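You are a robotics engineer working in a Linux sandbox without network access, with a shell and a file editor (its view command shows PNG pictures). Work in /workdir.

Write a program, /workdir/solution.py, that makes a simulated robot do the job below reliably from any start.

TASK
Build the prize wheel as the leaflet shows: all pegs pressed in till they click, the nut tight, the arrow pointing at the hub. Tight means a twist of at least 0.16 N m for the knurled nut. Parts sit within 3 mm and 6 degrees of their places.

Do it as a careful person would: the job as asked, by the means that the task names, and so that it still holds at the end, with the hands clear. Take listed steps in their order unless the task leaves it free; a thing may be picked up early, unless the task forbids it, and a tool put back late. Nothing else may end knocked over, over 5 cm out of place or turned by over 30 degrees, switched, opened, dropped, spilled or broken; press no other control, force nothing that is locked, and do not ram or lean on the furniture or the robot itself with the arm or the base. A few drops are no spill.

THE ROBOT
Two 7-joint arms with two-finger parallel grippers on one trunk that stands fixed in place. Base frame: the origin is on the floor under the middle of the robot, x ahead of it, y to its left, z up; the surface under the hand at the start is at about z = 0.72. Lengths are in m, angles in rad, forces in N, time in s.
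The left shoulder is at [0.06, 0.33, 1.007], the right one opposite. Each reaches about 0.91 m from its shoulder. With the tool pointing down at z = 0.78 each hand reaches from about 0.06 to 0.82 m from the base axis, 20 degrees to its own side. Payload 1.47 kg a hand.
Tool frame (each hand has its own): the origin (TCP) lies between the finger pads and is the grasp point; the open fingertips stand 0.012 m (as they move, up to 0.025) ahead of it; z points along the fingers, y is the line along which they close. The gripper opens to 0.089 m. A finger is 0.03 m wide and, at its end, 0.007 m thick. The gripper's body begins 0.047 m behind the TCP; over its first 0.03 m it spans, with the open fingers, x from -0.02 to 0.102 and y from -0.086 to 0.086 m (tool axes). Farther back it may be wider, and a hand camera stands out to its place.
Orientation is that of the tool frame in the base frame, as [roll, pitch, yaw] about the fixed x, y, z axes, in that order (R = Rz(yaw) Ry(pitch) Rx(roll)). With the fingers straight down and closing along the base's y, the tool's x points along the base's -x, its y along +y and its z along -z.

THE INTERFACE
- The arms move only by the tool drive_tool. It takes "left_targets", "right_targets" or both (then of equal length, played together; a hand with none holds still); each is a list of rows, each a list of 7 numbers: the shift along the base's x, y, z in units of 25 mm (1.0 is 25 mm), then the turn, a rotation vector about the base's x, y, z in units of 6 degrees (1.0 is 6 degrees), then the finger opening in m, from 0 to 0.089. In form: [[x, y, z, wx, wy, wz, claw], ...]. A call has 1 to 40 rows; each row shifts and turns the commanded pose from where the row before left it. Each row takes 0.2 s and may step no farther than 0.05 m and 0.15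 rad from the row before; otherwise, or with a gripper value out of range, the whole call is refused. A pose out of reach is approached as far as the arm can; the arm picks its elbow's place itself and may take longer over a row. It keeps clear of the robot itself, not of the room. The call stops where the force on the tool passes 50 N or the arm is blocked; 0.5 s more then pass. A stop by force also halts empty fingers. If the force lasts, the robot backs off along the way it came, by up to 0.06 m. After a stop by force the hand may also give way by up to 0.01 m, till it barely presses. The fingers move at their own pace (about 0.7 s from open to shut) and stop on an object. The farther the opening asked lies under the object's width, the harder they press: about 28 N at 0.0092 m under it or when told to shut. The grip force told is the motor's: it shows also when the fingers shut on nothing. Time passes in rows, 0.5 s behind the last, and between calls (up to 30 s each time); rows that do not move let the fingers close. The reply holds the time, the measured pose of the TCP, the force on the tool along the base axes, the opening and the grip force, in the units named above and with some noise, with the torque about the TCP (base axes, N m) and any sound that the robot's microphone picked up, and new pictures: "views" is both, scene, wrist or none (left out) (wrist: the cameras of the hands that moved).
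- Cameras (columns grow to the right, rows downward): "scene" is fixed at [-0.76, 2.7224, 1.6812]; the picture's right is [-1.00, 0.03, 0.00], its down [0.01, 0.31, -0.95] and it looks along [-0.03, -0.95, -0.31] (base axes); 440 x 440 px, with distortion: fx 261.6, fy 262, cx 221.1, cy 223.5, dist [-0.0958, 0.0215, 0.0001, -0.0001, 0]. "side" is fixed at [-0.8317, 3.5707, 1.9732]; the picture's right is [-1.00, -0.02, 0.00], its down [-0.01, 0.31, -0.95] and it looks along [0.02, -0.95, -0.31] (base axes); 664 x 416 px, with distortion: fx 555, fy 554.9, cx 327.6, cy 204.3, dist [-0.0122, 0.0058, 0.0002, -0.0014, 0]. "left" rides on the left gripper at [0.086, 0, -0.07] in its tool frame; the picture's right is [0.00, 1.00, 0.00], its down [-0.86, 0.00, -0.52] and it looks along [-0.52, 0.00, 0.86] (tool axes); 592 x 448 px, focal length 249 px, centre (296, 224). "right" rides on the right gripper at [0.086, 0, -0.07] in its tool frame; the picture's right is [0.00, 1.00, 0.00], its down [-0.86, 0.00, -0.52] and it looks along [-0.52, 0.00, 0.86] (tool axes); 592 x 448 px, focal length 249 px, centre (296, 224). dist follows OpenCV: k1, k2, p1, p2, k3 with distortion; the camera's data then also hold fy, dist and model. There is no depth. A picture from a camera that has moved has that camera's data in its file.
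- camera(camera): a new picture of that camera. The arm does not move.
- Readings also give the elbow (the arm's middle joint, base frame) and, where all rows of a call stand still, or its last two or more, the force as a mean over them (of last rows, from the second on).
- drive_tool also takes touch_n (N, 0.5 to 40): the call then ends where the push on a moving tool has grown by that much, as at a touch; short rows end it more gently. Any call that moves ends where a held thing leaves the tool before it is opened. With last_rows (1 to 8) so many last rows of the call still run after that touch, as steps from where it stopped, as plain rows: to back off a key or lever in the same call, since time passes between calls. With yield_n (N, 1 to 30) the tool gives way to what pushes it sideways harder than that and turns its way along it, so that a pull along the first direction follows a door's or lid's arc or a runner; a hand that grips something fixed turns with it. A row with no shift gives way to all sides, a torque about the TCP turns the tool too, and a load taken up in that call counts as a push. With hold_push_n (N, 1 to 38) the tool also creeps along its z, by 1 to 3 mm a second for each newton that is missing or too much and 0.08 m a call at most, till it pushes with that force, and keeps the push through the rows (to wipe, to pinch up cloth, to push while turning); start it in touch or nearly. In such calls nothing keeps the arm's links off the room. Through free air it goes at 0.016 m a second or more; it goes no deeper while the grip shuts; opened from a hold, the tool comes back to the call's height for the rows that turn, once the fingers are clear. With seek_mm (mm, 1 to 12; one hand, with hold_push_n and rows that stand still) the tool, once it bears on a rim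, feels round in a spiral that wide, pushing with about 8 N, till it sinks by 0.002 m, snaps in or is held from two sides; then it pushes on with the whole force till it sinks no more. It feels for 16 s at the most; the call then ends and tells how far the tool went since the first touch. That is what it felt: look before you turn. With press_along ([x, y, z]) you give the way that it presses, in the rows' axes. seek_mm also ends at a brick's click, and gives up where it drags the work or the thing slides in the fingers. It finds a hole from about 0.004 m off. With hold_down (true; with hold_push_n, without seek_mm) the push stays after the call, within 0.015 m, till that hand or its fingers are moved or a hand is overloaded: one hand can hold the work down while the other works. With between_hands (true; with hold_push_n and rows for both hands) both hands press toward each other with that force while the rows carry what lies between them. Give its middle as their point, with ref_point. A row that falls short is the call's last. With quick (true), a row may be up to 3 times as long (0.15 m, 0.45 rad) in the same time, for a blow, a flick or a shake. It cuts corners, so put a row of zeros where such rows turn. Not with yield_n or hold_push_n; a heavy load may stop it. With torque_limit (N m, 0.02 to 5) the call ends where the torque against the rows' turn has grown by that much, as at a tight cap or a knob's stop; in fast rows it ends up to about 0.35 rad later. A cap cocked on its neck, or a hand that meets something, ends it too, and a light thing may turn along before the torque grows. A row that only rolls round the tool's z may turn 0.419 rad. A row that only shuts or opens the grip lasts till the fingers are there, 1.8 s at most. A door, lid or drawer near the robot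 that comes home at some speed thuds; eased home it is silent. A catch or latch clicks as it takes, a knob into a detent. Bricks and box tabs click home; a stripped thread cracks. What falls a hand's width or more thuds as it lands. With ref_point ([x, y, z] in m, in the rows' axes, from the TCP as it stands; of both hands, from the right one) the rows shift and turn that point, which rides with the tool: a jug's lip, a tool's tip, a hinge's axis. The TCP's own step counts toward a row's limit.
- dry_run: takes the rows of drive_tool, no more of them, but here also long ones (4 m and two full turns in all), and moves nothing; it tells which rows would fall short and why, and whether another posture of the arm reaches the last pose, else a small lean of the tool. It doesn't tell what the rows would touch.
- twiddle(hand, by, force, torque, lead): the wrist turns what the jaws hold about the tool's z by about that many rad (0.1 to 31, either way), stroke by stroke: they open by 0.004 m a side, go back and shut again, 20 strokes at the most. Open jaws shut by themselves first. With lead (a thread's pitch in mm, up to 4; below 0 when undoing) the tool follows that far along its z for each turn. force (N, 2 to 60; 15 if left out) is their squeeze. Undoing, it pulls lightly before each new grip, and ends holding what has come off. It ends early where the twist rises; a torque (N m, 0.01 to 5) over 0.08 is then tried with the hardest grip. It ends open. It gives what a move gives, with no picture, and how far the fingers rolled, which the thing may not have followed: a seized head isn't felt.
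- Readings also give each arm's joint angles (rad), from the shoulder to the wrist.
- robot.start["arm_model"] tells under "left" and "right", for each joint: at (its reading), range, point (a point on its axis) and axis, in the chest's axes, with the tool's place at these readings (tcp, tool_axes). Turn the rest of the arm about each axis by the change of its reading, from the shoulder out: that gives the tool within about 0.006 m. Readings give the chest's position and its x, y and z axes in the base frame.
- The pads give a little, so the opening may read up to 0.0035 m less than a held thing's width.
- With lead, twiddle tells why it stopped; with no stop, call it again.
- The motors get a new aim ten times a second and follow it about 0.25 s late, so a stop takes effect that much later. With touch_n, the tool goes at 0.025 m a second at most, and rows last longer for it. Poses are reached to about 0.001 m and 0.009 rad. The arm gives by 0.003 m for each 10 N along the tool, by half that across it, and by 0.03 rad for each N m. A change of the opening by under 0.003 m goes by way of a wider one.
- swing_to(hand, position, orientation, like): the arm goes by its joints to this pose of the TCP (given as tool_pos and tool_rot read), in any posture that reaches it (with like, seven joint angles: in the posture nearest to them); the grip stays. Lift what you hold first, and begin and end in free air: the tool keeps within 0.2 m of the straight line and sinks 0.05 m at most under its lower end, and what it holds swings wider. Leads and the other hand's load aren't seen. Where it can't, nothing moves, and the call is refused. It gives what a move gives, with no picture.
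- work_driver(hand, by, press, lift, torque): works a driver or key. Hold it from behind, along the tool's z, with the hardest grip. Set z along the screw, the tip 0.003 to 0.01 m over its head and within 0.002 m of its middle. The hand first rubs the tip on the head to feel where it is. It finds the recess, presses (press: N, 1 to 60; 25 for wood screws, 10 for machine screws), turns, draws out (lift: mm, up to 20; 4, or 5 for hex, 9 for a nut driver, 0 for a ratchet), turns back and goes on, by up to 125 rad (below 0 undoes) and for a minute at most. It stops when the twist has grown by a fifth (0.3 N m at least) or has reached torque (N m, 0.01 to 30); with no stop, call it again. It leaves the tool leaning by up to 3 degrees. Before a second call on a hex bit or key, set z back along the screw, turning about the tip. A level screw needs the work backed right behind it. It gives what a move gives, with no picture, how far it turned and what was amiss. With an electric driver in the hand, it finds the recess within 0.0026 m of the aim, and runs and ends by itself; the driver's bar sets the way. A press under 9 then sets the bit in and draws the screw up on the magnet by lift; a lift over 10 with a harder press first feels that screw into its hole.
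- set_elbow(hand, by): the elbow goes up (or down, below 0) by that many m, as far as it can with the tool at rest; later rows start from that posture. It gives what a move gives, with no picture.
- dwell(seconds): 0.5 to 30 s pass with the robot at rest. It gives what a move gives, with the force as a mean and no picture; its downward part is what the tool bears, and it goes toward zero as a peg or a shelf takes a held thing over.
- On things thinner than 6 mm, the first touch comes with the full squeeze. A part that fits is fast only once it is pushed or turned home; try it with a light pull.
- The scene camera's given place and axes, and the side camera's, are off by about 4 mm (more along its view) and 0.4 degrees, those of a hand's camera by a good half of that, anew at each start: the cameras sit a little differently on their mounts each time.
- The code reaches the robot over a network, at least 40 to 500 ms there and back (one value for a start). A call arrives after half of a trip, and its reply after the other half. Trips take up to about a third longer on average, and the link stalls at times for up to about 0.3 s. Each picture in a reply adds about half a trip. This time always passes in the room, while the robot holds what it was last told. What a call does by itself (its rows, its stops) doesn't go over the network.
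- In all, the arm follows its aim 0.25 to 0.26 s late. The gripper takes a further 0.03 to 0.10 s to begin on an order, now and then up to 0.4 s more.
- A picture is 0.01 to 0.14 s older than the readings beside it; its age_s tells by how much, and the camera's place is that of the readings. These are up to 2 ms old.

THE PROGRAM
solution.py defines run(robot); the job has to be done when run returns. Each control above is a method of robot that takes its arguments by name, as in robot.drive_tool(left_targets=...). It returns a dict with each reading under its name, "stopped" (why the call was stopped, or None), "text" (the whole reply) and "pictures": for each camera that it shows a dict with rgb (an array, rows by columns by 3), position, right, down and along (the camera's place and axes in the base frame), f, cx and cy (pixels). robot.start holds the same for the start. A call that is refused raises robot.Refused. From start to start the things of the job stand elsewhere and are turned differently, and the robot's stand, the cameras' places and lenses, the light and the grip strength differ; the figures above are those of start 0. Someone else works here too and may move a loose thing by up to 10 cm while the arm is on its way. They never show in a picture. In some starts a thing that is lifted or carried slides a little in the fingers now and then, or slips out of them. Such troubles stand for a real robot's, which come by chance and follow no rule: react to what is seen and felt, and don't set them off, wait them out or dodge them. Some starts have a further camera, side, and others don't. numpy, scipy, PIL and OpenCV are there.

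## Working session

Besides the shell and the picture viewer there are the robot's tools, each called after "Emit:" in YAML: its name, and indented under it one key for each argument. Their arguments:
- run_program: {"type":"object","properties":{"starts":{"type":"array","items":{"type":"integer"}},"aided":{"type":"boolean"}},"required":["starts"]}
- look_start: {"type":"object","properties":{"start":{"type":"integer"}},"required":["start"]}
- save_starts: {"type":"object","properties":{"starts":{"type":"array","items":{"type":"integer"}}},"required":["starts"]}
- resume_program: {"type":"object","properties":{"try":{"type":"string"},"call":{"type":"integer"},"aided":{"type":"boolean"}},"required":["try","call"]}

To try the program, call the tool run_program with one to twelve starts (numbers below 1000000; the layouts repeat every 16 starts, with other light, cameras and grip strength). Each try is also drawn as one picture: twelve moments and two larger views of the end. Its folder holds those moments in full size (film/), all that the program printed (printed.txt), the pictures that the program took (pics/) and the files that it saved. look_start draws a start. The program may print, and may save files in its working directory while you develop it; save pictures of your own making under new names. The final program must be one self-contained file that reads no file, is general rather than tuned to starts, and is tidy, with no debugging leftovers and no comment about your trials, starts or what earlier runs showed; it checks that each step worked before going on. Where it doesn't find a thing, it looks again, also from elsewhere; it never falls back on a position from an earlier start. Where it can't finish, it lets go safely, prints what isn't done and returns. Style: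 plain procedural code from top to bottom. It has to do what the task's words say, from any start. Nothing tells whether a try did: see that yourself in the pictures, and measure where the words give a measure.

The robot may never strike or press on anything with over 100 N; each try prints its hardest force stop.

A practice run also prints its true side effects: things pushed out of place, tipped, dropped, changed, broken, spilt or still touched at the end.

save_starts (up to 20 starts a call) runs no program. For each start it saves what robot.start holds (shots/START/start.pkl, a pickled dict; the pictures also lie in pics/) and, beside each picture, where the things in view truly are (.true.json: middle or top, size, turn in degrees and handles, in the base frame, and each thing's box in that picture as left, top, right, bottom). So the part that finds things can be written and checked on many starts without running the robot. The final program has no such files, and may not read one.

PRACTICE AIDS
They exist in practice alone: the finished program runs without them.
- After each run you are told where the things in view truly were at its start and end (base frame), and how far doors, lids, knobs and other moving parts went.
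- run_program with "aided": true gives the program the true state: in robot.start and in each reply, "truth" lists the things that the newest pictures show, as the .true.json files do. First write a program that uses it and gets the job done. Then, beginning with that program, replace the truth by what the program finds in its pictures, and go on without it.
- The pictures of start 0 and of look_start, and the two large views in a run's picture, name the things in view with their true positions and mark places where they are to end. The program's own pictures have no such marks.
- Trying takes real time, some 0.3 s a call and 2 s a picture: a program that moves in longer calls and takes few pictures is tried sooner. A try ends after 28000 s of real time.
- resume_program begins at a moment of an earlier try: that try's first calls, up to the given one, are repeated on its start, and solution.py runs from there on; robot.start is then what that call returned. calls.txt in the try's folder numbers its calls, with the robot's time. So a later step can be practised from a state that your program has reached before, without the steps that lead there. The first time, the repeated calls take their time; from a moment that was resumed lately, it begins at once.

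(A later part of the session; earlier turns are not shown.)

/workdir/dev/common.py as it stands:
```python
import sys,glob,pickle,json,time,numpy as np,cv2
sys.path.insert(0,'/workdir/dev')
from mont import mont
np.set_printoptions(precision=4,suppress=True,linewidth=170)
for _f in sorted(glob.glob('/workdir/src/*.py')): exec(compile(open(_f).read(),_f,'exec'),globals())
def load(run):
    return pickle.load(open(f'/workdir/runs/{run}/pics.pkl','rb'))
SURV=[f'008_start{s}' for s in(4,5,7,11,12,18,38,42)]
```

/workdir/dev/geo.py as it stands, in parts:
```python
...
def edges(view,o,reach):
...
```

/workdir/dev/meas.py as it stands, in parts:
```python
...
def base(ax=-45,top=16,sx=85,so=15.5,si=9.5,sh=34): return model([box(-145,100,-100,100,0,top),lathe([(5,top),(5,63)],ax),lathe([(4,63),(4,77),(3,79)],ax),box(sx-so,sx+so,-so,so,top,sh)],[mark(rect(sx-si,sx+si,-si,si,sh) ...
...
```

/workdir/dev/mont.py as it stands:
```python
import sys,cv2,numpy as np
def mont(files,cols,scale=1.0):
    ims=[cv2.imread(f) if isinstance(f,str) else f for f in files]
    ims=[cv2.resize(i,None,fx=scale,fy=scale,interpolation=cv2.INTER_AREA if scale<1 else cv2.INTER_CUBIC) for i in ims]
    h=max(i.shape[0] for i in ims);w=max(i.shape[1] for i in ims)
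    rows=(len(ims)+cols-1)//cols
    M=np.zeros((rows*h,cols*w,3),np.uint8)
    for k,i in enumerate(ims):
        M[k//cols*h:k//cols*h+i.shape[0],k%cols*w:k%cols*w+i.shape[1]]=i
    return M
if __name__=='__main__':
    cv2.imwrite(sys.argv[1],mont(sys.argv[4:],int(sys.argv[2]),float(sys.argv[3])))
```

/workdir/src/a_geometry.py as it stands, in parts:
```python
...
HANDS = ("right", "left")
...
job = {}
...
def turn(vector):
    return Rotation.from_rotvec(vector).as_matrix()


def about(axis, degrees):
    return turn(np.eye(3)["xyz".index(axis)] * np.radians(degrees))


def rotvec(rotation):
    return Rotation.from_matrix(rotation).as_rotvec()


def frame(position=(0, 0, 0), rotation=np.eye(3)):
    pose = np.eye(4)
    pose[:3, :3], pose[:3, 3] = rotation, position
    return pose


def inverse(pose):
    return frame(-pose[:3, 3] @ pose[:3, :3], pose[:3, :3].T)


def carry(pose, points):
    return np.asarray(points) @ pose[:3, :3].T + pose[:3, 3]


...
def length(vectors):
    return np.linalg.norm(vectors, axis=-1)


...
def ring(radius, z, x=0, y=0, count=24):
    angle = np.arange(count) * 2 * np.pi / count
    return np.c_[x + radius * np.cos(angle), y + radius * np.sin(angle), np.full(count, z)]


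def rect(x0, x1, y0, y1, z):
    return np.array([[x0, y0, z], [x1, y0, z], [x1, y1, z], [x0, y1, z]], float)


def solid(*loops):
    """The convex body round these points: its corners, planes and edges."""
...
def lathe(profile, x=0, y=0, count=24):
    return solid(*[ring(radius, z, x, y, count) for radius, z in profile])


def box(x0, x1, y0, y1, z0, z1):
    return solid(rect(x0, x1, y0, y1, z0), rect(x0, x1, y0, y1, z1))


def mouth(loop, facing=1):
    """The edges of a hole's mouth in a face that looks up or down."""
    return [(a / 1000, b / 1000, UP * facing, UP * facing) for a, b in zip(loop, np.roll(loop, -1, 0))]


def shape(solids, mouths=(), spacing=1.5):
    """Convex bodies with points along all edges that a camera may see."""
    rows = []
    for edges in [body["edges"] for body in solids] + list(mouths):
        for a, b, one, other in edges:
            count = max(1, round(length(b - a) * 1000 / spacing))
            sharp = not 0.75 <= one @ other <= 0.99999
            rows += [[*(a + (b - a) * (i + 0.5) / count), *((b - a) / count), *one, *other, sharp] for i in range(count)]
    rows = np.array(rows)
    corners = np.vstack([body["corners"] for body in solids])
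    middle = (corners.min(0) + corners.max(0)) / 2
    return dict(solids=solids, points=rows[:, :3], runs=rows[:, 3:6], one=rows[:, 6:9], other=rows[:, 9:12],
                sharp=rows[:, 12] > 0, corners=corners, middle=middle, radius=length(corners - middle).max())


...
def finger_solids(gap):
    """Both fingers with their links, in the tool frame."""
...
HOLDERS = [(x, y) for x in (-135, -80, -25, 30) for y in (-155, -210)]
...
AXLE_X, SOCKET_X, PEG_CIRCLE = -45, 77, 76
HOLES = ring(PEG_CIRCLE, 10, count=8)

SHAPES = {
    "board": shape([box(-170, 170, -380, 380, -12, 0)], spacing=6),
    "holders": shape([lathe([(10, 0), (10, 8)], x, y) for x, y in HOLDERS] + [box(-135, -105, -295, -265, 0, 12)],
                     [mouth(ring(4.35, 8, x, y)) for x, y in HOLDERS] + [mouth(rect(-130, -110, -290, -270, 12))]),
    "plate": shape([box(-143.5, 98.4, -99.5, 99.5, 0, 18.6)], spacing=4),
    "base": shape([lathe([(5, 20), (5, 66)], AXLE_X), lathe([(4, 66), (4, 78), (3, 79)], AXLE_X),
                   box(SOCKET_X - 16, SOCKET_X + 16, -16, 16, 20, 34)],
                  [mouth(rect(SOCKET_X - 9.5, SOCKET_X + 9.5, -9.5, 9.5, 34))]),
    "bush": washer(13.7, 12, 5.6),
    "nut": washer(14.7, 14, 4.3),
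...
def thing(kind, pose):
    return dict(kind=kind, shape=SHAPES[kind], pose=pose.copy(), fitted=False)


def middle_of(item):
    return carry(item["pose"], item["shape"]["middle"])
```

View /workdir/dev/m1.png

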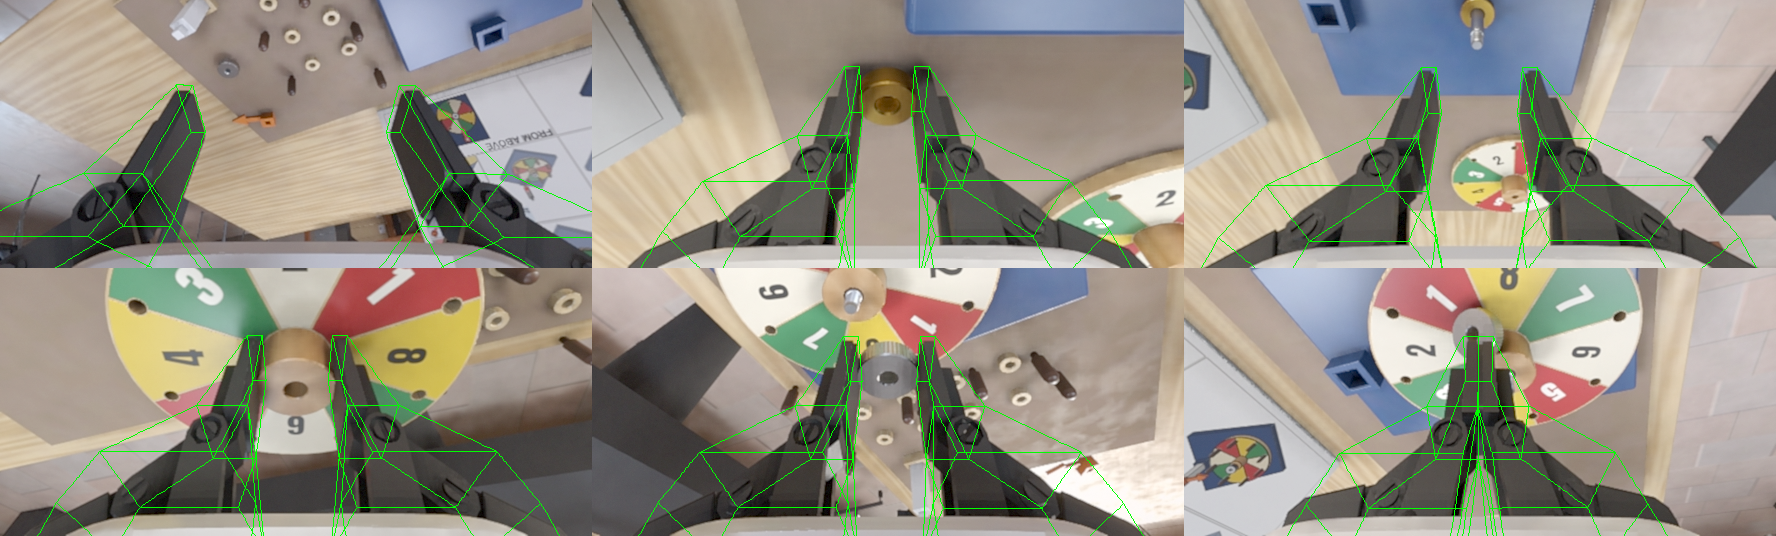

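```bash
cd /workdir && python3 - <<'E'
s=open('src/a_geometry.py').read()
a=s.index('SHAPES = {'); b=s.index('    "bush": washer')
s=s[:a]+'''SHAPES = {
    "board": shape([box(-170, 170, -380, 380, -12, 0), box(-135, -105, -295, -265, 0, 12)]
                   + [lathe([(10, 0), (10, 8)], x, y) for x, y in HOLDERS],
                   [mouth(ring(4.35, 8, x, y)) for x, y in HOLDERS] + [mouth(rect(-130, -110, -290, -270, 12))]),
    "base": shape([solid(*[rect(-145 + d, 100 - d, -100 + d, 100 - d, z) for d, z in PLATE_EDGE]),
                   lathe([(5, 20), (5, 66)], AXLE_X), lathe([(4, 66), (4, 78), (3, 79)], AXLE_X),
                   box(SOCKET_X - 16, SOCKET_X + 16, -16, 16, 20, 34)],
                  [mouth(rect(SOCKET_X - 9.5, SOCKET_X + 9.5, -9.5, 9.5, 34))]),
'''+s[b:]
s=s.replace('HOLES = ring','PLATE_EDGE = ((3, 0), (1.5, 0.4), (0.4, 1.5), (0, 3), (0, 17), (0.4, 18.5), (1.5, 19.6), (3, 20))\nHOLES = ring')
s=s.replace('''            count = max(1, round(length(b - a) * 1000 / spacing))
''','''            span = length(b - a) * 1000
            count = max(1, round(span / (spacing if span < 100 else 12)))
''')
open('src/a_geometry.py','w').write(s)
E
cat > src/b_fit.py <<'E'


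# ---------------------------------------------------------------- fitting shapes to pictures

FIXED = 1e-6
ON_ITS_FACE = (0.01, 0.01, FIXED, FIXED, FIXED, 0.3)
ANY_WAY = (0.01, 0.01, 0.01, 0.3, 0.3, 0.3)
MOUNT_PLAY = np.array([0.003] * 3 + [0.006] * 3)


def nudged(pose, step, pivot):
    """The pose shifted by step[:3] and turned about the pivot by step[3:]."""
    spin = turn(step[3:])
    return frame(pivot + step[:3] + spin @ (pose[:3, 3] - pivot), spin @ pose[:3, :3])


def camera_of(view):
    error = job["mount"][view["hand"]]
    return view["pose"] @ frame(error[:3], turn(error[3:]))


def project(view, camera, points):
    local = (points - camera[:3, 3]) @ camera[:3, :3]
    return local[..., :2] / local[..., 2:].clip(1e-3) * view["f"] + view["centre"], local


def sample(image, pixels):
    """The image's values at these pixels, zero outside it."""
    flat = np.asarray(pixels, np.float32).reshape(-1, 2)
    grid = np.zeros((len(flat) // 4096 + 1, min(len(flat) + 1, 4096), 2), np.float32)
    grid.reshape(-1, 2)[:len(flat)] = flat
    values = cv2.remap(image, grid, None, cv2.INTER_LINEAR).reshape(-1, *image.shape[2:])
    return values[:len(flat)].reshape(*np.shape(pixels)[:-1], *image.shape[2:])


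def make_view(picture, hand, tool, gap):
    """A picture with its camera, and the part of it that the gripper leaves free."""
    left, _, right = np.linalg.svd(np.c_[picture["right"], picture["down"], picture["along"]])
    view = dict(hand=hand, tool=tool, gap=gap, pose=frame(picture["position"], left @ right), f=picture["f"],
                centre=np.array([picture["cx"], picture["cy"]]) - 0.5,
                image=cv2.GaussianBlur(np.asarray(picture["rgb"], np.float32), (0, 0), 0.6))
    blocked = np.ones(view["image"].shape[:2], np.uint8)
    blocked[4:-45, 4:-4] = 0
    view["inside"] = 1 - blocked.astype(np.float32)
    for body in finger_solids(gap):
        pixels = project(view, camera_of(view), carry(tool, body["corners"]))[0]
        cv2.fillConvexPoly(blocked, cv2.convexHull(pixels.round().astype(np.int32)), 1)
    view["free"] = 1 - cv2.dilate(blocked, np.ones((9, 9), np.uint8)).astype(np.float32)
    return view


def hidden(points, eye, solids):
    """Which points these bodies hide from the eye, all in the bodies' frame."""
    covered, rays = np.zeros(len(points), bool), eye - points
    spans = length(rays)
    for body in solids:
        offsets = body["middle"] - points
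        near = (offsets ** 2).sum(1) - ((offsets * rays).sum(1) / spans) ** 2 < body["radius"] ** 2
        if near.any():
            normals = body["planes"][:, :3]
            start, rate = points[near] @ normals.T + body["planes"][:, 3] + 0.0002, rays[near] @ normals.T
            cross = -start / np.where(np.abs(rate) < 1e-12, 1e-12, rate)
            covered[near] |= np.where(rate < 0, cross, 0).max(1).clip(0) < np.where(rate >= 0, cross, 1).min(1)
    return covered


def in_sight(item, points, view, camera, scene):
    """Which of the item's points neither the gripper nor another thing hides."""
    pixels, local = project(view, camera, points)
    seen = sample(view["free"], pixels) > 0.99
    if item is job.get("held"):
        between = np.abs(carry(inverse(view["tool"]), points)[:, 1]) < view["gap"] / 2 - 0.0008
        seen |= between & (sample(view["inside"], pixels) > 0.99)
    seen &= local[:, 2] > 0.02
    middle, eye = middle_of(item), camera[:3, 3]
    ray = (eye - middle) / length(eye - middle)
    for other in scene:
        offset = middle_of(other) - middle
        span = other["shape"]["radius"] + item["shape"]["radius"]
        if other is not item and seen.any() and offset @ offset - max(offset @ ray, 0) ** 2 < span ** 2:
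            back = inverse(other["pose"])
            seen[seen] = ~hidden(carry(back, points[seen]), carry(back, eye), other["shape"]["solids"])
    return seen


def outline(item, view, camera, scene):
    """The item's edges as this view should show them: points, pixels, outward normals and lengths in pixels."""
    model, pose = item["shape"], item["pose"]
    eye = carry(inverse(pose), camera[:3, 3])
    rays = eye - model["points"]
    one, other = (rays * model["one"]).sum(1) > 0, (rays * model["other"]).sum(1) > 0
    index = np.flatnonzero((one != other) | (one & model["sharp"]))
    index = index[~hidden(model["points"][index], eye, model["solids"])]
    index = index[in_sight(item, carry(pose, model["points"][index]), view, camera, scene)]
    points = carry(pose, model["points"][index])
    pixels, local = project(view, camera, points)
    along = project(view, camera, points + model["runs"][index] @ pose[:3, :3].T)[0] - pixels
    spans = length(along) + 1e-9
    normals = along[:, ::-1] * (1, -1) / spans[:, None]
    outward = project(view, camera, points + 0.0005 * (model["one"] + model["other"])[index] @ pose[:3, :3].T)[0] - pixels
    normals *= np.where((outward * normals).sum(1) < 0, -1, 1)[:, None]
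    return dict(points=points, pixels=pixels, local=local, normals=normals, weights=np.minimum(spans, 3) / 3,
                rim=(one != other)[index])


def nearest_edges(view, line, reach):
    """How far along each normal the picture has its edge, and how clear that edge is, from 0 to 1."""
    steps = np.arange(-reach - 1.5, reach + 1.6, 0.5)
    profile = sample(view["image"], line["pixels"][:, None] + steps[:, None] * line["normals"][:, None])
    contrast, steps = length(profile[:, 4:] - profile[:, :-4]), steps[2:-2]
    peak = (contrast[:, 1:-1] >= contrast[:, :-2]) & (contrast[:, 1:-1] >= contrast[:, 2:])
    best = (np.sqrt(contrast[:, 1:-1]) * peak * np.exp(-0.5 * (steps[1:-1] / (0.7 * reach)) ** 2)).argmax(1)
    row = np.arange(len(best))
    a, b, c = contrast[row, best], contrast[row, best + 1], contrast[row, best + 2]
    between = (0.25 * (a - c) / np.minimum(a - 2 * b + c, -1e-6)).clip(-0.5, 0.5)
    return steps[best + 1] + between, peak[row, best] * b ** 2 / (b ** 2 + 144)


def fit(items, slacks, views, reaches, scene, calibrate=(), axes=np.eye(3)):
    """Moves the items, within their slack along these axes, and the named hands' cameras onto the pictures' edges."""
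    size = 6 * (len(items) + len(calibrate))
    prior, both = np.zeros((size, size)), np.kron(np.eye(2), axes)
    for k, slack in enumerate(slacks):
        prior[6 * k:6 * k + 6, 6 * k:6 * k + 6] = both @ np.diag(np.array(slack) ** -2) @ both.T
    for k in range(len(items), size // 6):
        prior[6 * k:6 * k + 6, 6 * k:6 * k + 6] = np.diag(MOUNT_PLAY ** -2)
    total = np.concatenate([np.zeros(6 * len(items))] + [job["mount"][hand] for hand in calibrate])
    for reach in reaches:
        slopes, misses, weights = [np.zeros((0, size))], [[]], [[]]
        for view in views:
            camera = camera_of(view)
            for k, item in enumerate(items):
                line = outline(item, view, camera, scene)
                if not len(line["points"]):
                    continue
                miss, clear = nearest_edges(view, line, reach)
                local, normals = line["local"], line["normals"]
                pull = np.c_[normals, -(normals * local[:, :2]).sum(1) / local[:, 2]] * view["f"] / local[:, 2:]
                world, slope = pull @ camera[:3, :3].T, np.zeros((len(miss), size))
                slope[:, 6 * k:6 * k + 6] = np.c_[world, np.cross(line["points"] - middle_of(item), world)]
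                if view["hand"] in calibrate:
                    at = 6 * (len(items) + calibrate.index(view["hand"]))
                    slope[:, at:at + 6] = -np.c_[pull, np.cross(local, pull)]
                slopes.append(slope)
                misses.append(miss)
                weights.append(line["weights"] * clear)
        slopes, misses, weights, step = np.vstack(slopes), np.concatenate(misses), np.concatenate(weights), np.zeros(size)
        for _ in range(4):
            weighted = slopes.T * (weights / (1 + ((misses - slopes @ step) / (0.2 * reach)) ** 2))
            step = np.linalg.solve(weighted @ slopes + prior, weighted @ misses - prior @ total)
        total += step
        for k, item in enumerate(items):
            item["pose"] = nudged(item["pose"], step[6 * k:6 * k + 6], middle_of(item))
        for k, hand in enumerate(calibrate, len(items)):
            job["mount"][hand] = total[6 * k:6 * k + 6].copy()


def edge_match(item, views, scene):
    """The share of the item's expected edges that the pictures show, and how much edge is in sight."""
    found = expected = 0.0
    for view in views:
        line = outline(item, view, camera_of(view), scene)
        if len(line["points"]):
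            miss, clear = nearest_edges(view, line, 2)
            found += (line["weights"] * clear * np.exp(-0.5 * (miss / 0.7) ** 2)).sum()
            expected += line["weights"].sum()
    return found / max(expected, 1e-9), expected
E
cat >> dev/common.py <<'E'
def views_of(pics):
    return [dict(make_view(P,P['hand'],frame(*P['tool']),P['gap']),name=P['name'],rgb=P['rgb'],truth=P.get('truth')) for P in pics]
def reset(): job.clear(); job['mount']={h:np.zeros(6) for h in HANDS}
def draw(view,things,z=3,crop=None,scene=None):
    im=cv2.resize(np.clip(view['image'],0,255).astype(np.uint8)[:,:,::-1] if 'rgb' not in view else view['rgb'][:,:,::-1],None,fx=z,fy=z,interpolation=cv2.INTER_CUBIC)
    C=camera_of(view)
    for t in things:
        o=outline(t,view,C,things if scene is None else scene)
        for u in o['pixels']: cv2.circle(im,tuple(((u+.5)*z*8-4).round().astype(int)),5,(0,255,0),-1,cv2.LINE_8,3)
    if crop is not None:
        c=(project(view,C,np.array([crop[0]],float))[0][0]+.5)*z; r=int(crop[1]*z)
        im=cv2.getRectSubPix(im,(2*r,2*r),(float(c[0]),float(c[1])))
    return im
KIND={'arrow pointer':'arrow','brass bush':'bush','knurled nut':'nut','numbered wheel':'wheel','pointer post':'post','wheel peg':'peg'}
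def truths(views):
    return list({(t['name'],tuple(t['centre'])):t for v in views for t in v['truth'] or []}.values())
E
cat > dev/t1.py <<'E'
from common import *
out={}
for run in SURV:
    reset(); V=views_of(load(run)); T=truths(V)
    B=np.array([t for t in T if 'board' in t['name']][0]['centre'])+[0,0,0.006]
    board=thing('board',frame(B+[.004,-.003,0.003],about('z',1))); base=thing('base',board['pose'])
    S=(0.02,0.02,0.02,FIXED,FIXED,0.1); t0=time.time()
    fit([board,base],[S,S],V,[12,12,8],[board,base])
    fit([board,base],[S,S],V,[6,4,3,2,2],[board,base],HANDS)
    print(run,round(time.time()-t0,1),[((t['pose'][:3,3]-B)*1000).round(2).tolist()+[round(np.degrees(rotvec(t['pose'][:3,:3])[2]),2)] for t in(board,base)],[np.round(edge_match(t,V,[board,base])[0],2) for t in(board,base)])
    print('    ',[(job['mount'][h][:3]*1000).round(2).tolist()+np.degrees(job['mount'][h][3:]).round(2).tolist() for h in HANDS])
    out[run]=(dict(job['mount']),board['pose'],base['pose'])
pickle.dump(out,open('/workdir/dev/cal.pkl','wb'))
cv2.imwrite('/workdir/dev/m1.png',mont([draw(V[i],[board,base],1.5) for i in(0,2,4,5)],2))
E
cd dev && python3 t1.py
```

```text
008_start4 0.8 [[-0.35, -0.04, -6.33, np.float64(0.08)], [-0.25, -0.77, -5.4, np.float64(0.05)]] [np.float64(0.6), np.float64(0.55)]
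     [[-0.63, -2.09, -0.68, -0.18, 0.01, 0.03], [-1.57, 1.6, -0.19, 0.11, -0.16, 0.04]]
008_start5 0.8 [[-0.2, 0.49, -5.97, np.float64(0.1)], [0.07, -0.1, -5.22, np.float64(-0.1)]] [np.float64(0.65), np.float64(0.61)]
     [[-1.76, -1.79, -1.71, -0.09, 0.03, -0.02], [1.89, 0.48, -2.22, -0.24, 0.11, 0.06]]
008_start7 0.8 [[-0.56, 0.57, -6.47, np.float64(-0.01)], [-0.38, -0.28, -4.71, np.float64(0.03)]] [np.float64(0.61), np.float64(0.56)]
     [[0.9, -1.67, 3.68, -0.03, -0.22, -0.23], [-2.84, 0.98, 0.89, -0.24, 0.03, 0.14]]
008_start11 0.8 [[0.36, -1.69, -8.51, np.float64(0.15)], [0.8, -2.71, 3.05, np.float64(-0.77)]] [np.float64(0.47), np.float64(0.27)]
     [[4.0, 0.4, 1.7, 0.09, -0.23, -0.42], [0.53, 0.18, -0.63, -0.19, -0.01, 0.16]]
008_start12 0.6 [[0.79, -0.44, -7.29, np.float64(-0.09)], [0.75, -0.31, -5.81, np.float64(-0.11)]] [np.float64(0.54), np.float64(0.6)]
     [[-0.62, 1.29, -0.65, 0.13, -0.09, -0.15], [2.86, 0.5, -3.42, 0.03, 0.03, -0.04]]
008_start18 0.7 [[0.11, -0.86, -6.77, np.float64(0.09)], [0.15, -0.73, -5.96, np.float64(-0.09)]] [np.float64(0.56), np.float64(0.55)]
     [[1.42, 0.99, -2.77, -0.4, 0.01, -0.16], [0.64, 0.15, -4.78, 0.07, -0.08, -0.03]]
008_start38 0.6 [[0.6, 0.24, -6.33, np.float64(-0.14)], [0.31, 0.32, -6.44, np.float64(-0.05)]] [np.float64(0.63), np.float64(0.62)]
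     [[-1.87, -0.05, 1.66, -0.35, -0.03, -0.18], [1.91, -0.99, -2.65, -0.12, -0.19, -0.03]]
008_start42 0.6 [[-0.08, -0.1, -6.31, np.float64(0.0)], [-0.28, -0.62, -5.1, np.float64(-0.24)]] [np.float64(0.59), np.float64(0.54)]
     [[0.6, 0.43, 2.19, -0.14, 0.18, -0.04], [0.92, 0.19, -2.09, 0.1, -0.04, -0.15]]
```

```bash
cd /workdir && python3 - <<'E'
import json,glob,numpy as np
for s in range(16):
    seen={}
    for f in glob.glob(f'shots/{s}/pics/*.true.json'):
        for t in json.load(open(f))['things']: seen[t['name']]=t
    a,b=seen['brown job board'],seen['prize wheel base']; print(np.round(np.array(b['centre'])-a['centre'],4),a['centre'][2],a['yaw'],b['yaw'],end='; ')
E
```

```text
[-0.022  0.     0.039] 0.732 -90.0 -90.0; [-0.022  0.     0.039] 0.732 -90.0 -90.0; [-0.022  0.     0.039] 0.732 -90.0 -90.0; [-0.022  0.     0.039] 0.732 -90.0 -90.0; [-0.022  0.     0.039] 0.732 -90.0 -90.0; [-0.022  0.     0.039] 0.732 -90.0 -90.0; [-0.023  0.     0.039] 0.732 -90.0 -90.0; [-0.023  0.     0.039] 0.732 -90.0 -90.0; [-0.022  0.     0.039] 0.732 -90.0 -90.0; [-0.022  0.     0.039] 0.732 -90.0 -90.0; [-0.023  0.     0.039] 0.732 -90.0 -90.0; [-0.022  0.     0.039] 0.732 -90.0 -90.0; [-0.022  0.     0.039] 0.732 -90.0 -90.0; [-0.022  0.     0.039] 0.732 -90.0 -90.0; [-0.022  0.     0.039] 0.732 -90.0 -90.0; [-0.022  0.     0.039] 0.732 -90.0 -90.0; 
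```

View /workdir/dev/m1.png

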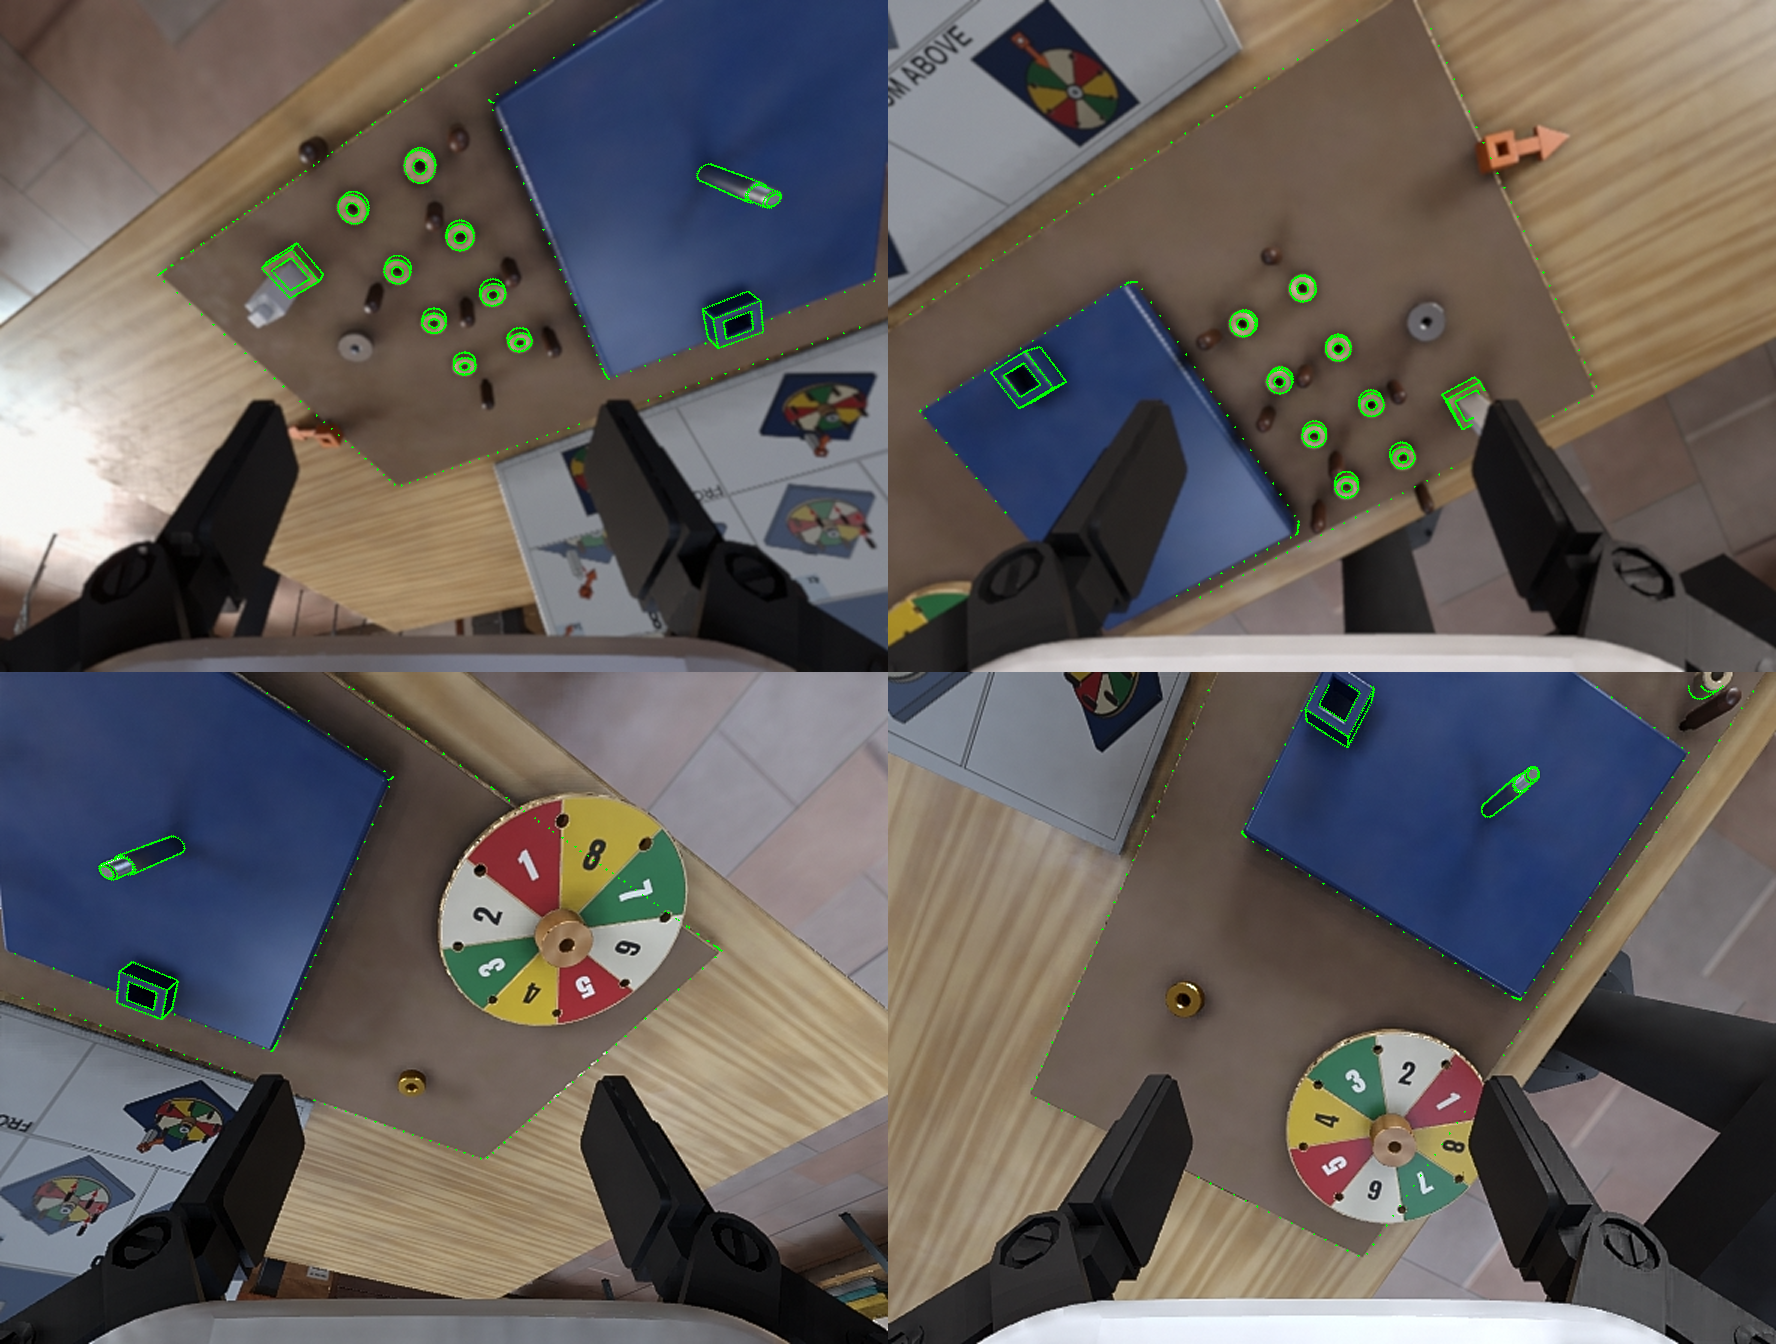

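```bash
cd /workdir && python3 - <<'E'
s=open('src/a_geometry.py').read()
a=s.index('SHAPES = {'); b=s.index('    "bush": washer')
s=s[:a]+'''SHAPES = {
    "rig": shape([box(-170, 170, -380, 380, -12, 0), box(-135, -105, -295, -265, 0, 12),
                  solid(*[rect(-145 + d, 100 - d, -100 + d, 100 - d, z) for d, z in PLATE_EDGE]),
                  lathe([(5, 20), (5, 66)], AXLE_X), lathe([(4, 66), (4, 78), (3, 79)], AXLE_X),
                  box(SOCKET_X - 16, SOCKET_X + 16, -16, 16, 20, 34)]
                 + [lathe([(10, 0), (10, 8)], x, y) for x, y in HOLDERS],
                 [mouth(rect(-130, -110, -290, -270, 12)), mouth(rect(SOCKET_X - 9.5, SOCKET_X + 9.5, -9.5, 9.5, 34))]
                 + [mouth(ring(4.35, 8, x, y)) for x, y in HOLDERS]),
'''+s[b:]
open('src/a_geometry.py','w').write(s)
E
cat >> dev/common.py <<'E'
def from_truth(t):
    k=KIND.get(t['name'])
    if not k: return None
    R=about('z',t['yaw']-90 if k=='arrow' else t['yaw'] if k=='wheel' else 0)
    it=thing(k,frame((0,0,0),R)); it['pose'][:3,3]=np.array(t['centre'])-R@it['shape']['middle']; it['tilt']=t['tilt']; return it
def silhouette(it,v):
    m=np.zeros(v['image'].shape[:2],np.uint8); C=camera_of(v)
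    for b in it['shape']['solids']:
        px,loc=project(v,C,carry(it['pose'],b['corners']))
        if loc[:,2].min()<0.02: continue
        cv2.fillConvexPoly(m,cv2.convexHull((px*8).round().astype(np.int32)),1,cv2.LINE_8,3)
    return m
E
cat > dev/t2.py <<'E'
from common import *
data={}; out={}
for run in SURV:
    reset(); V=views_of(load(run)); T=truths(V)
    B=np.array([t for t in T if 'board' in t['name']][0]['centre'])
    rig=thing('rig',frame(B+[.004,-.003,0.0],about('z',1)))
    S=(0.02,0.02,0.002,FIXED,FIXED,0.1)
    fit([rig],[S],V,[12,12,8],[]); fit([rig],[S],V,[6,4,3,2,2],[],HANDS)
    its=[i for i in map(from_truth,T) if i]
    for i in its:
        if i['kind']=='arrow':
            best=[]
            for a in(0,90,180,270):
                j=dict(i); j['pose']=nudged(i['pose'],np.array([0,0,0,0,0,np.radians(a)]),middle_of(i)); fit([j],[ANY_WAY],V,[6,4,3,2],[rig]); best.append((edge_match(j,V,[rig])[0],a,j['pose']))
            b=max(best,key=lambda x:x[0]); i['pose']=b[2]; print(b[:2])
    ok=[i for i in its if i['tilt']<1]
    fit([rig]+ok,[S]+[(0.002,0.002,0.001,FIXED,FIXED,0.1)]*len(ok),V,[3,2,2,2],[rig]+its,HANDS)
    print(run,((rig['pose'][:3,3]-B)*1000).round(2),[(job['mount'][h][:3]*1000).round(2).tolist() for h in HANDS],{i['kind']:round(float(edge_match(i,V,[rig]+its)[0]),2) for i in ok})
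    out[run]=(dict(job['mount']),rig['pose'],[(i['kind'],i['pose']) for i in its])
    for v in V:
        C=camera_of(v); g=np.stack(np.meshgrid(np.arange(-.16,.161,.01),np.arange(-.37,.371,.01),[0]),-1).reshape(-1,3)
        g=g[np.abs(g[:,1])>0.11]; P=carry(rig['pose'],g); px,loc=project(v,C,P); k=(sample(v['free'],px)>.99)&(loc[:,2]>.02)
        ref=np.median(sample(v['image'],px[k]),0); data.setdefault('ref',[]).append(ref[None])
        im=(v['image']+4)/(ref+4); sil=[silhouette(i,v) for i in its]; allm=np.max(sil,0)
        for i,m in zip(its,sil):
            if i['tilt']>1 or length(middle_of(i)-C[:3,3])>0.45: continue
            m=(cv2.erode(m,np.ones((3,3),np.uint8))>0)&(v['free']>0)&(np.sum(sil,0)==1)
            data.setdefault(i['kind'],[]).append(im[m])
        bg=(cv2.dilate(allm,np.ones((3,3),np.uint8))==0)&(v['free']>0)
        def reg(x0,x1,y0,y1,z):
            m=np.zeros(bg.shape,np.uint8); g=np.stack(np.meshgrid(np.arange(x0,x1,.001),np.arange(y0,y1,.001),[z]),-1).reshape(-1,3)
            px,loc=project(v,C,carry(rig['pose'],g)); k=(sample(bg.astype(np.float32),px)>.99)&(loc[:,2]>.02)&(length(loc)<0.45)
            return sample(im,px[k])[::7]
        data.setdefault('board',[]).append(np.vstack([reg(-.165,.165,-.375,-.125,0),reg(-.165,.165,.125,.375,0)]))
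        data.setdefault('table',[]).append(np.vstack([reg(-.17,.17,-.5,-.39,-.012),reg(-.17,.17,.39,.5,-.012),reg(-.21,-.175,-.4,.4,-.012)]))
        data.setdefault('plate',[]).append(reg(-.14,.095,-.095,.095,.02))
data={k:np.vstack(v) for k,v in data.items()}
pickle.dump(out,open('/workdir/dev/cal.pkl','wb'))
print(data['ref'][::3].round().tolist()); del data['ref']
ims=[]
for row in(0,1):
  for k,d in data.items():
    a=np.log(d[:,0]/d[:,1]); b=np.log(d[:,2]/d[:,1]); L=np.log(d.mean(1))
    x,y=(a,b) if row==0 else (a-b,L)
    rx,ry=((-0.8,0.8),(-1.2,0.6)) if row==0 else ((-0.8,1.6),(-1.8,1.2))
    H=np.histogram2d(y,x,bins=100,range=[ry,rx])[0][::-1]; H=np.log1p(H/H.max()*300)/np.log(301)
    im=cv2.resize(cv2.applyColorMap((H*255).astype(np.uint8),cv2.COLORMAP_INFERNO),(205,330),interpolation=cv2.INTER_NEAREST)
    for t in np.arange(-2,2,0.5):
        X=int((t-rx[0])/(rx[1]-rx[0])*205);Y=int(330-(t-ry[0])/(ry[1]-ry[0])*330); c=(255,255,255) if t==0 else (110,110,110)
        cv2.line(im,(X,0),(X,330),c);cv2.line(im,(0,Y),(205,Y),c)
    cv2.putText(im,k,(3,14),0,.5,(0,255,0)); im[:,-2:]=(255,0,0); im[-2:]=(255,0,0); ims.append(im)
cv2.imwrite('/workdir/dev/m1.png',mont(ims,len(data)))
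E
cd dev && python3 t2.py
```

```text
(np.float64(0.760575589248459), 0)
008_start4 [ 0.06 -0.19 -0.21] [[-0.72, -1.68, -0.71], [-1.43, 0.97, 1.22]] {'bush': 0.75, 'wheel': 0.74, 'post': 0.75, 'arrow': 0.77, 'peg': 0.85, 'nut': 0.59}
(np.float64(0.8256756749854361), 0)
008_start5 [0.27 0.32 0.2 ] [[-1.61, -1.91, -1.63], [1.41, -0.25, -1.3]] {'bush': 0.79, 'wheel': 0.81, 'post': 0.8, 'arrow': 0.83, 'peg': 0.85, 'nut': 0.82}
(np.float64(0.7830070343347646), 0)
008_start7 [-0.14  0.46 -0.12] [[0.59, -1.38, 3.96], [-2.68, -0.17, 2.92]] {'wheel': 0.83, 'post': 0.75, 'arrow': 0.78, 'peg': 0.88, 'nut': 0.73}
(np.float64(0.7447689163163257), 0)
008_start11 [ 0.58 -1.11 -0.64] [[2.54, 0.81, 0.95], [0.46, 2.38, -1.12]] {'bush': 0.74, 'wheel': 0.78, 'post': 0.76, 'arrow': 0.78, 'peg': 0.84, 'nut': 0.71}
(np.float64(0.7607949711975247), 0)
008_start12 [ 0.87 -0.37 -0.25] [[-0.6, 0.94, -0.36], [2.68, -0.3, -3.41]] {'wheel': 0.73, 'post': 0.77, 'arrow': 0.76, 'peg': 0.9, 'nut': 0.76, 'bush': 0.85}
(np.float64(0.3595595144560674), 0)
008_start18 [ 0.33 -0.76 -0.6 ] [[0.73, 1.37, -2.56], [0.55, -0.45, -4.06]] {'bush': 0.71, 'wheel': 0.72, 'post': 0.74, 'peg': 0.8, 'nut': 0.67}
(np.float64(0.7742055335295059), 0)
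008_start38 [ 0.37  0.25 -0.18] [[-2.2, 0.27, 1.52], [1.81, -0.95, -3.21]] {'bush': 0.76, 'wheel': 0.79, 'post': 0.78, 'arrow': 0.79, 'peg': 0.82, 'nut': 0.72}
(np.float64(0.6690662027202874), 0)
008_start42 [ 0.35 -0.13 -0.2 ] [[0.58, 0.45, 2.33], [0.53, -0.88, -0.57]] {'bush': 0.75, 'wheel': 0.75, 'post': 0.71, 'peg': 0.75, 'nut': 0.77}
[[111.0, 93.0, 85.0], [115.0, 99.0, 90.0], [119.0, 98.0, 88.0], [120.0, 106.0, 100.0], [121.0, 107.0, 99.0], [114.0, 101.0, 94.0], [109.0, 95.0, 84.0], [98.0, 86.0, 76.0], [95.0, 75.0, 59.0], [98.0, 78.0, 63.0], [126.0, 103.0, 84.0], [111.0, 94.0, 82.0], [128.0, 103.0, 86.0], [125.0, 101.0, 84.0], [124.0, 105.0, 91.0], [114.0, 94.0, 78.0], [138.0, 125.0, 118.0], [155.0, 141.0, 134.0], [124.0, 115.0, 107.0], [100.0, 83.0, 70.0], [108.0, 94.0, 83.0], [100.0, 87.0, 77.0]]
```

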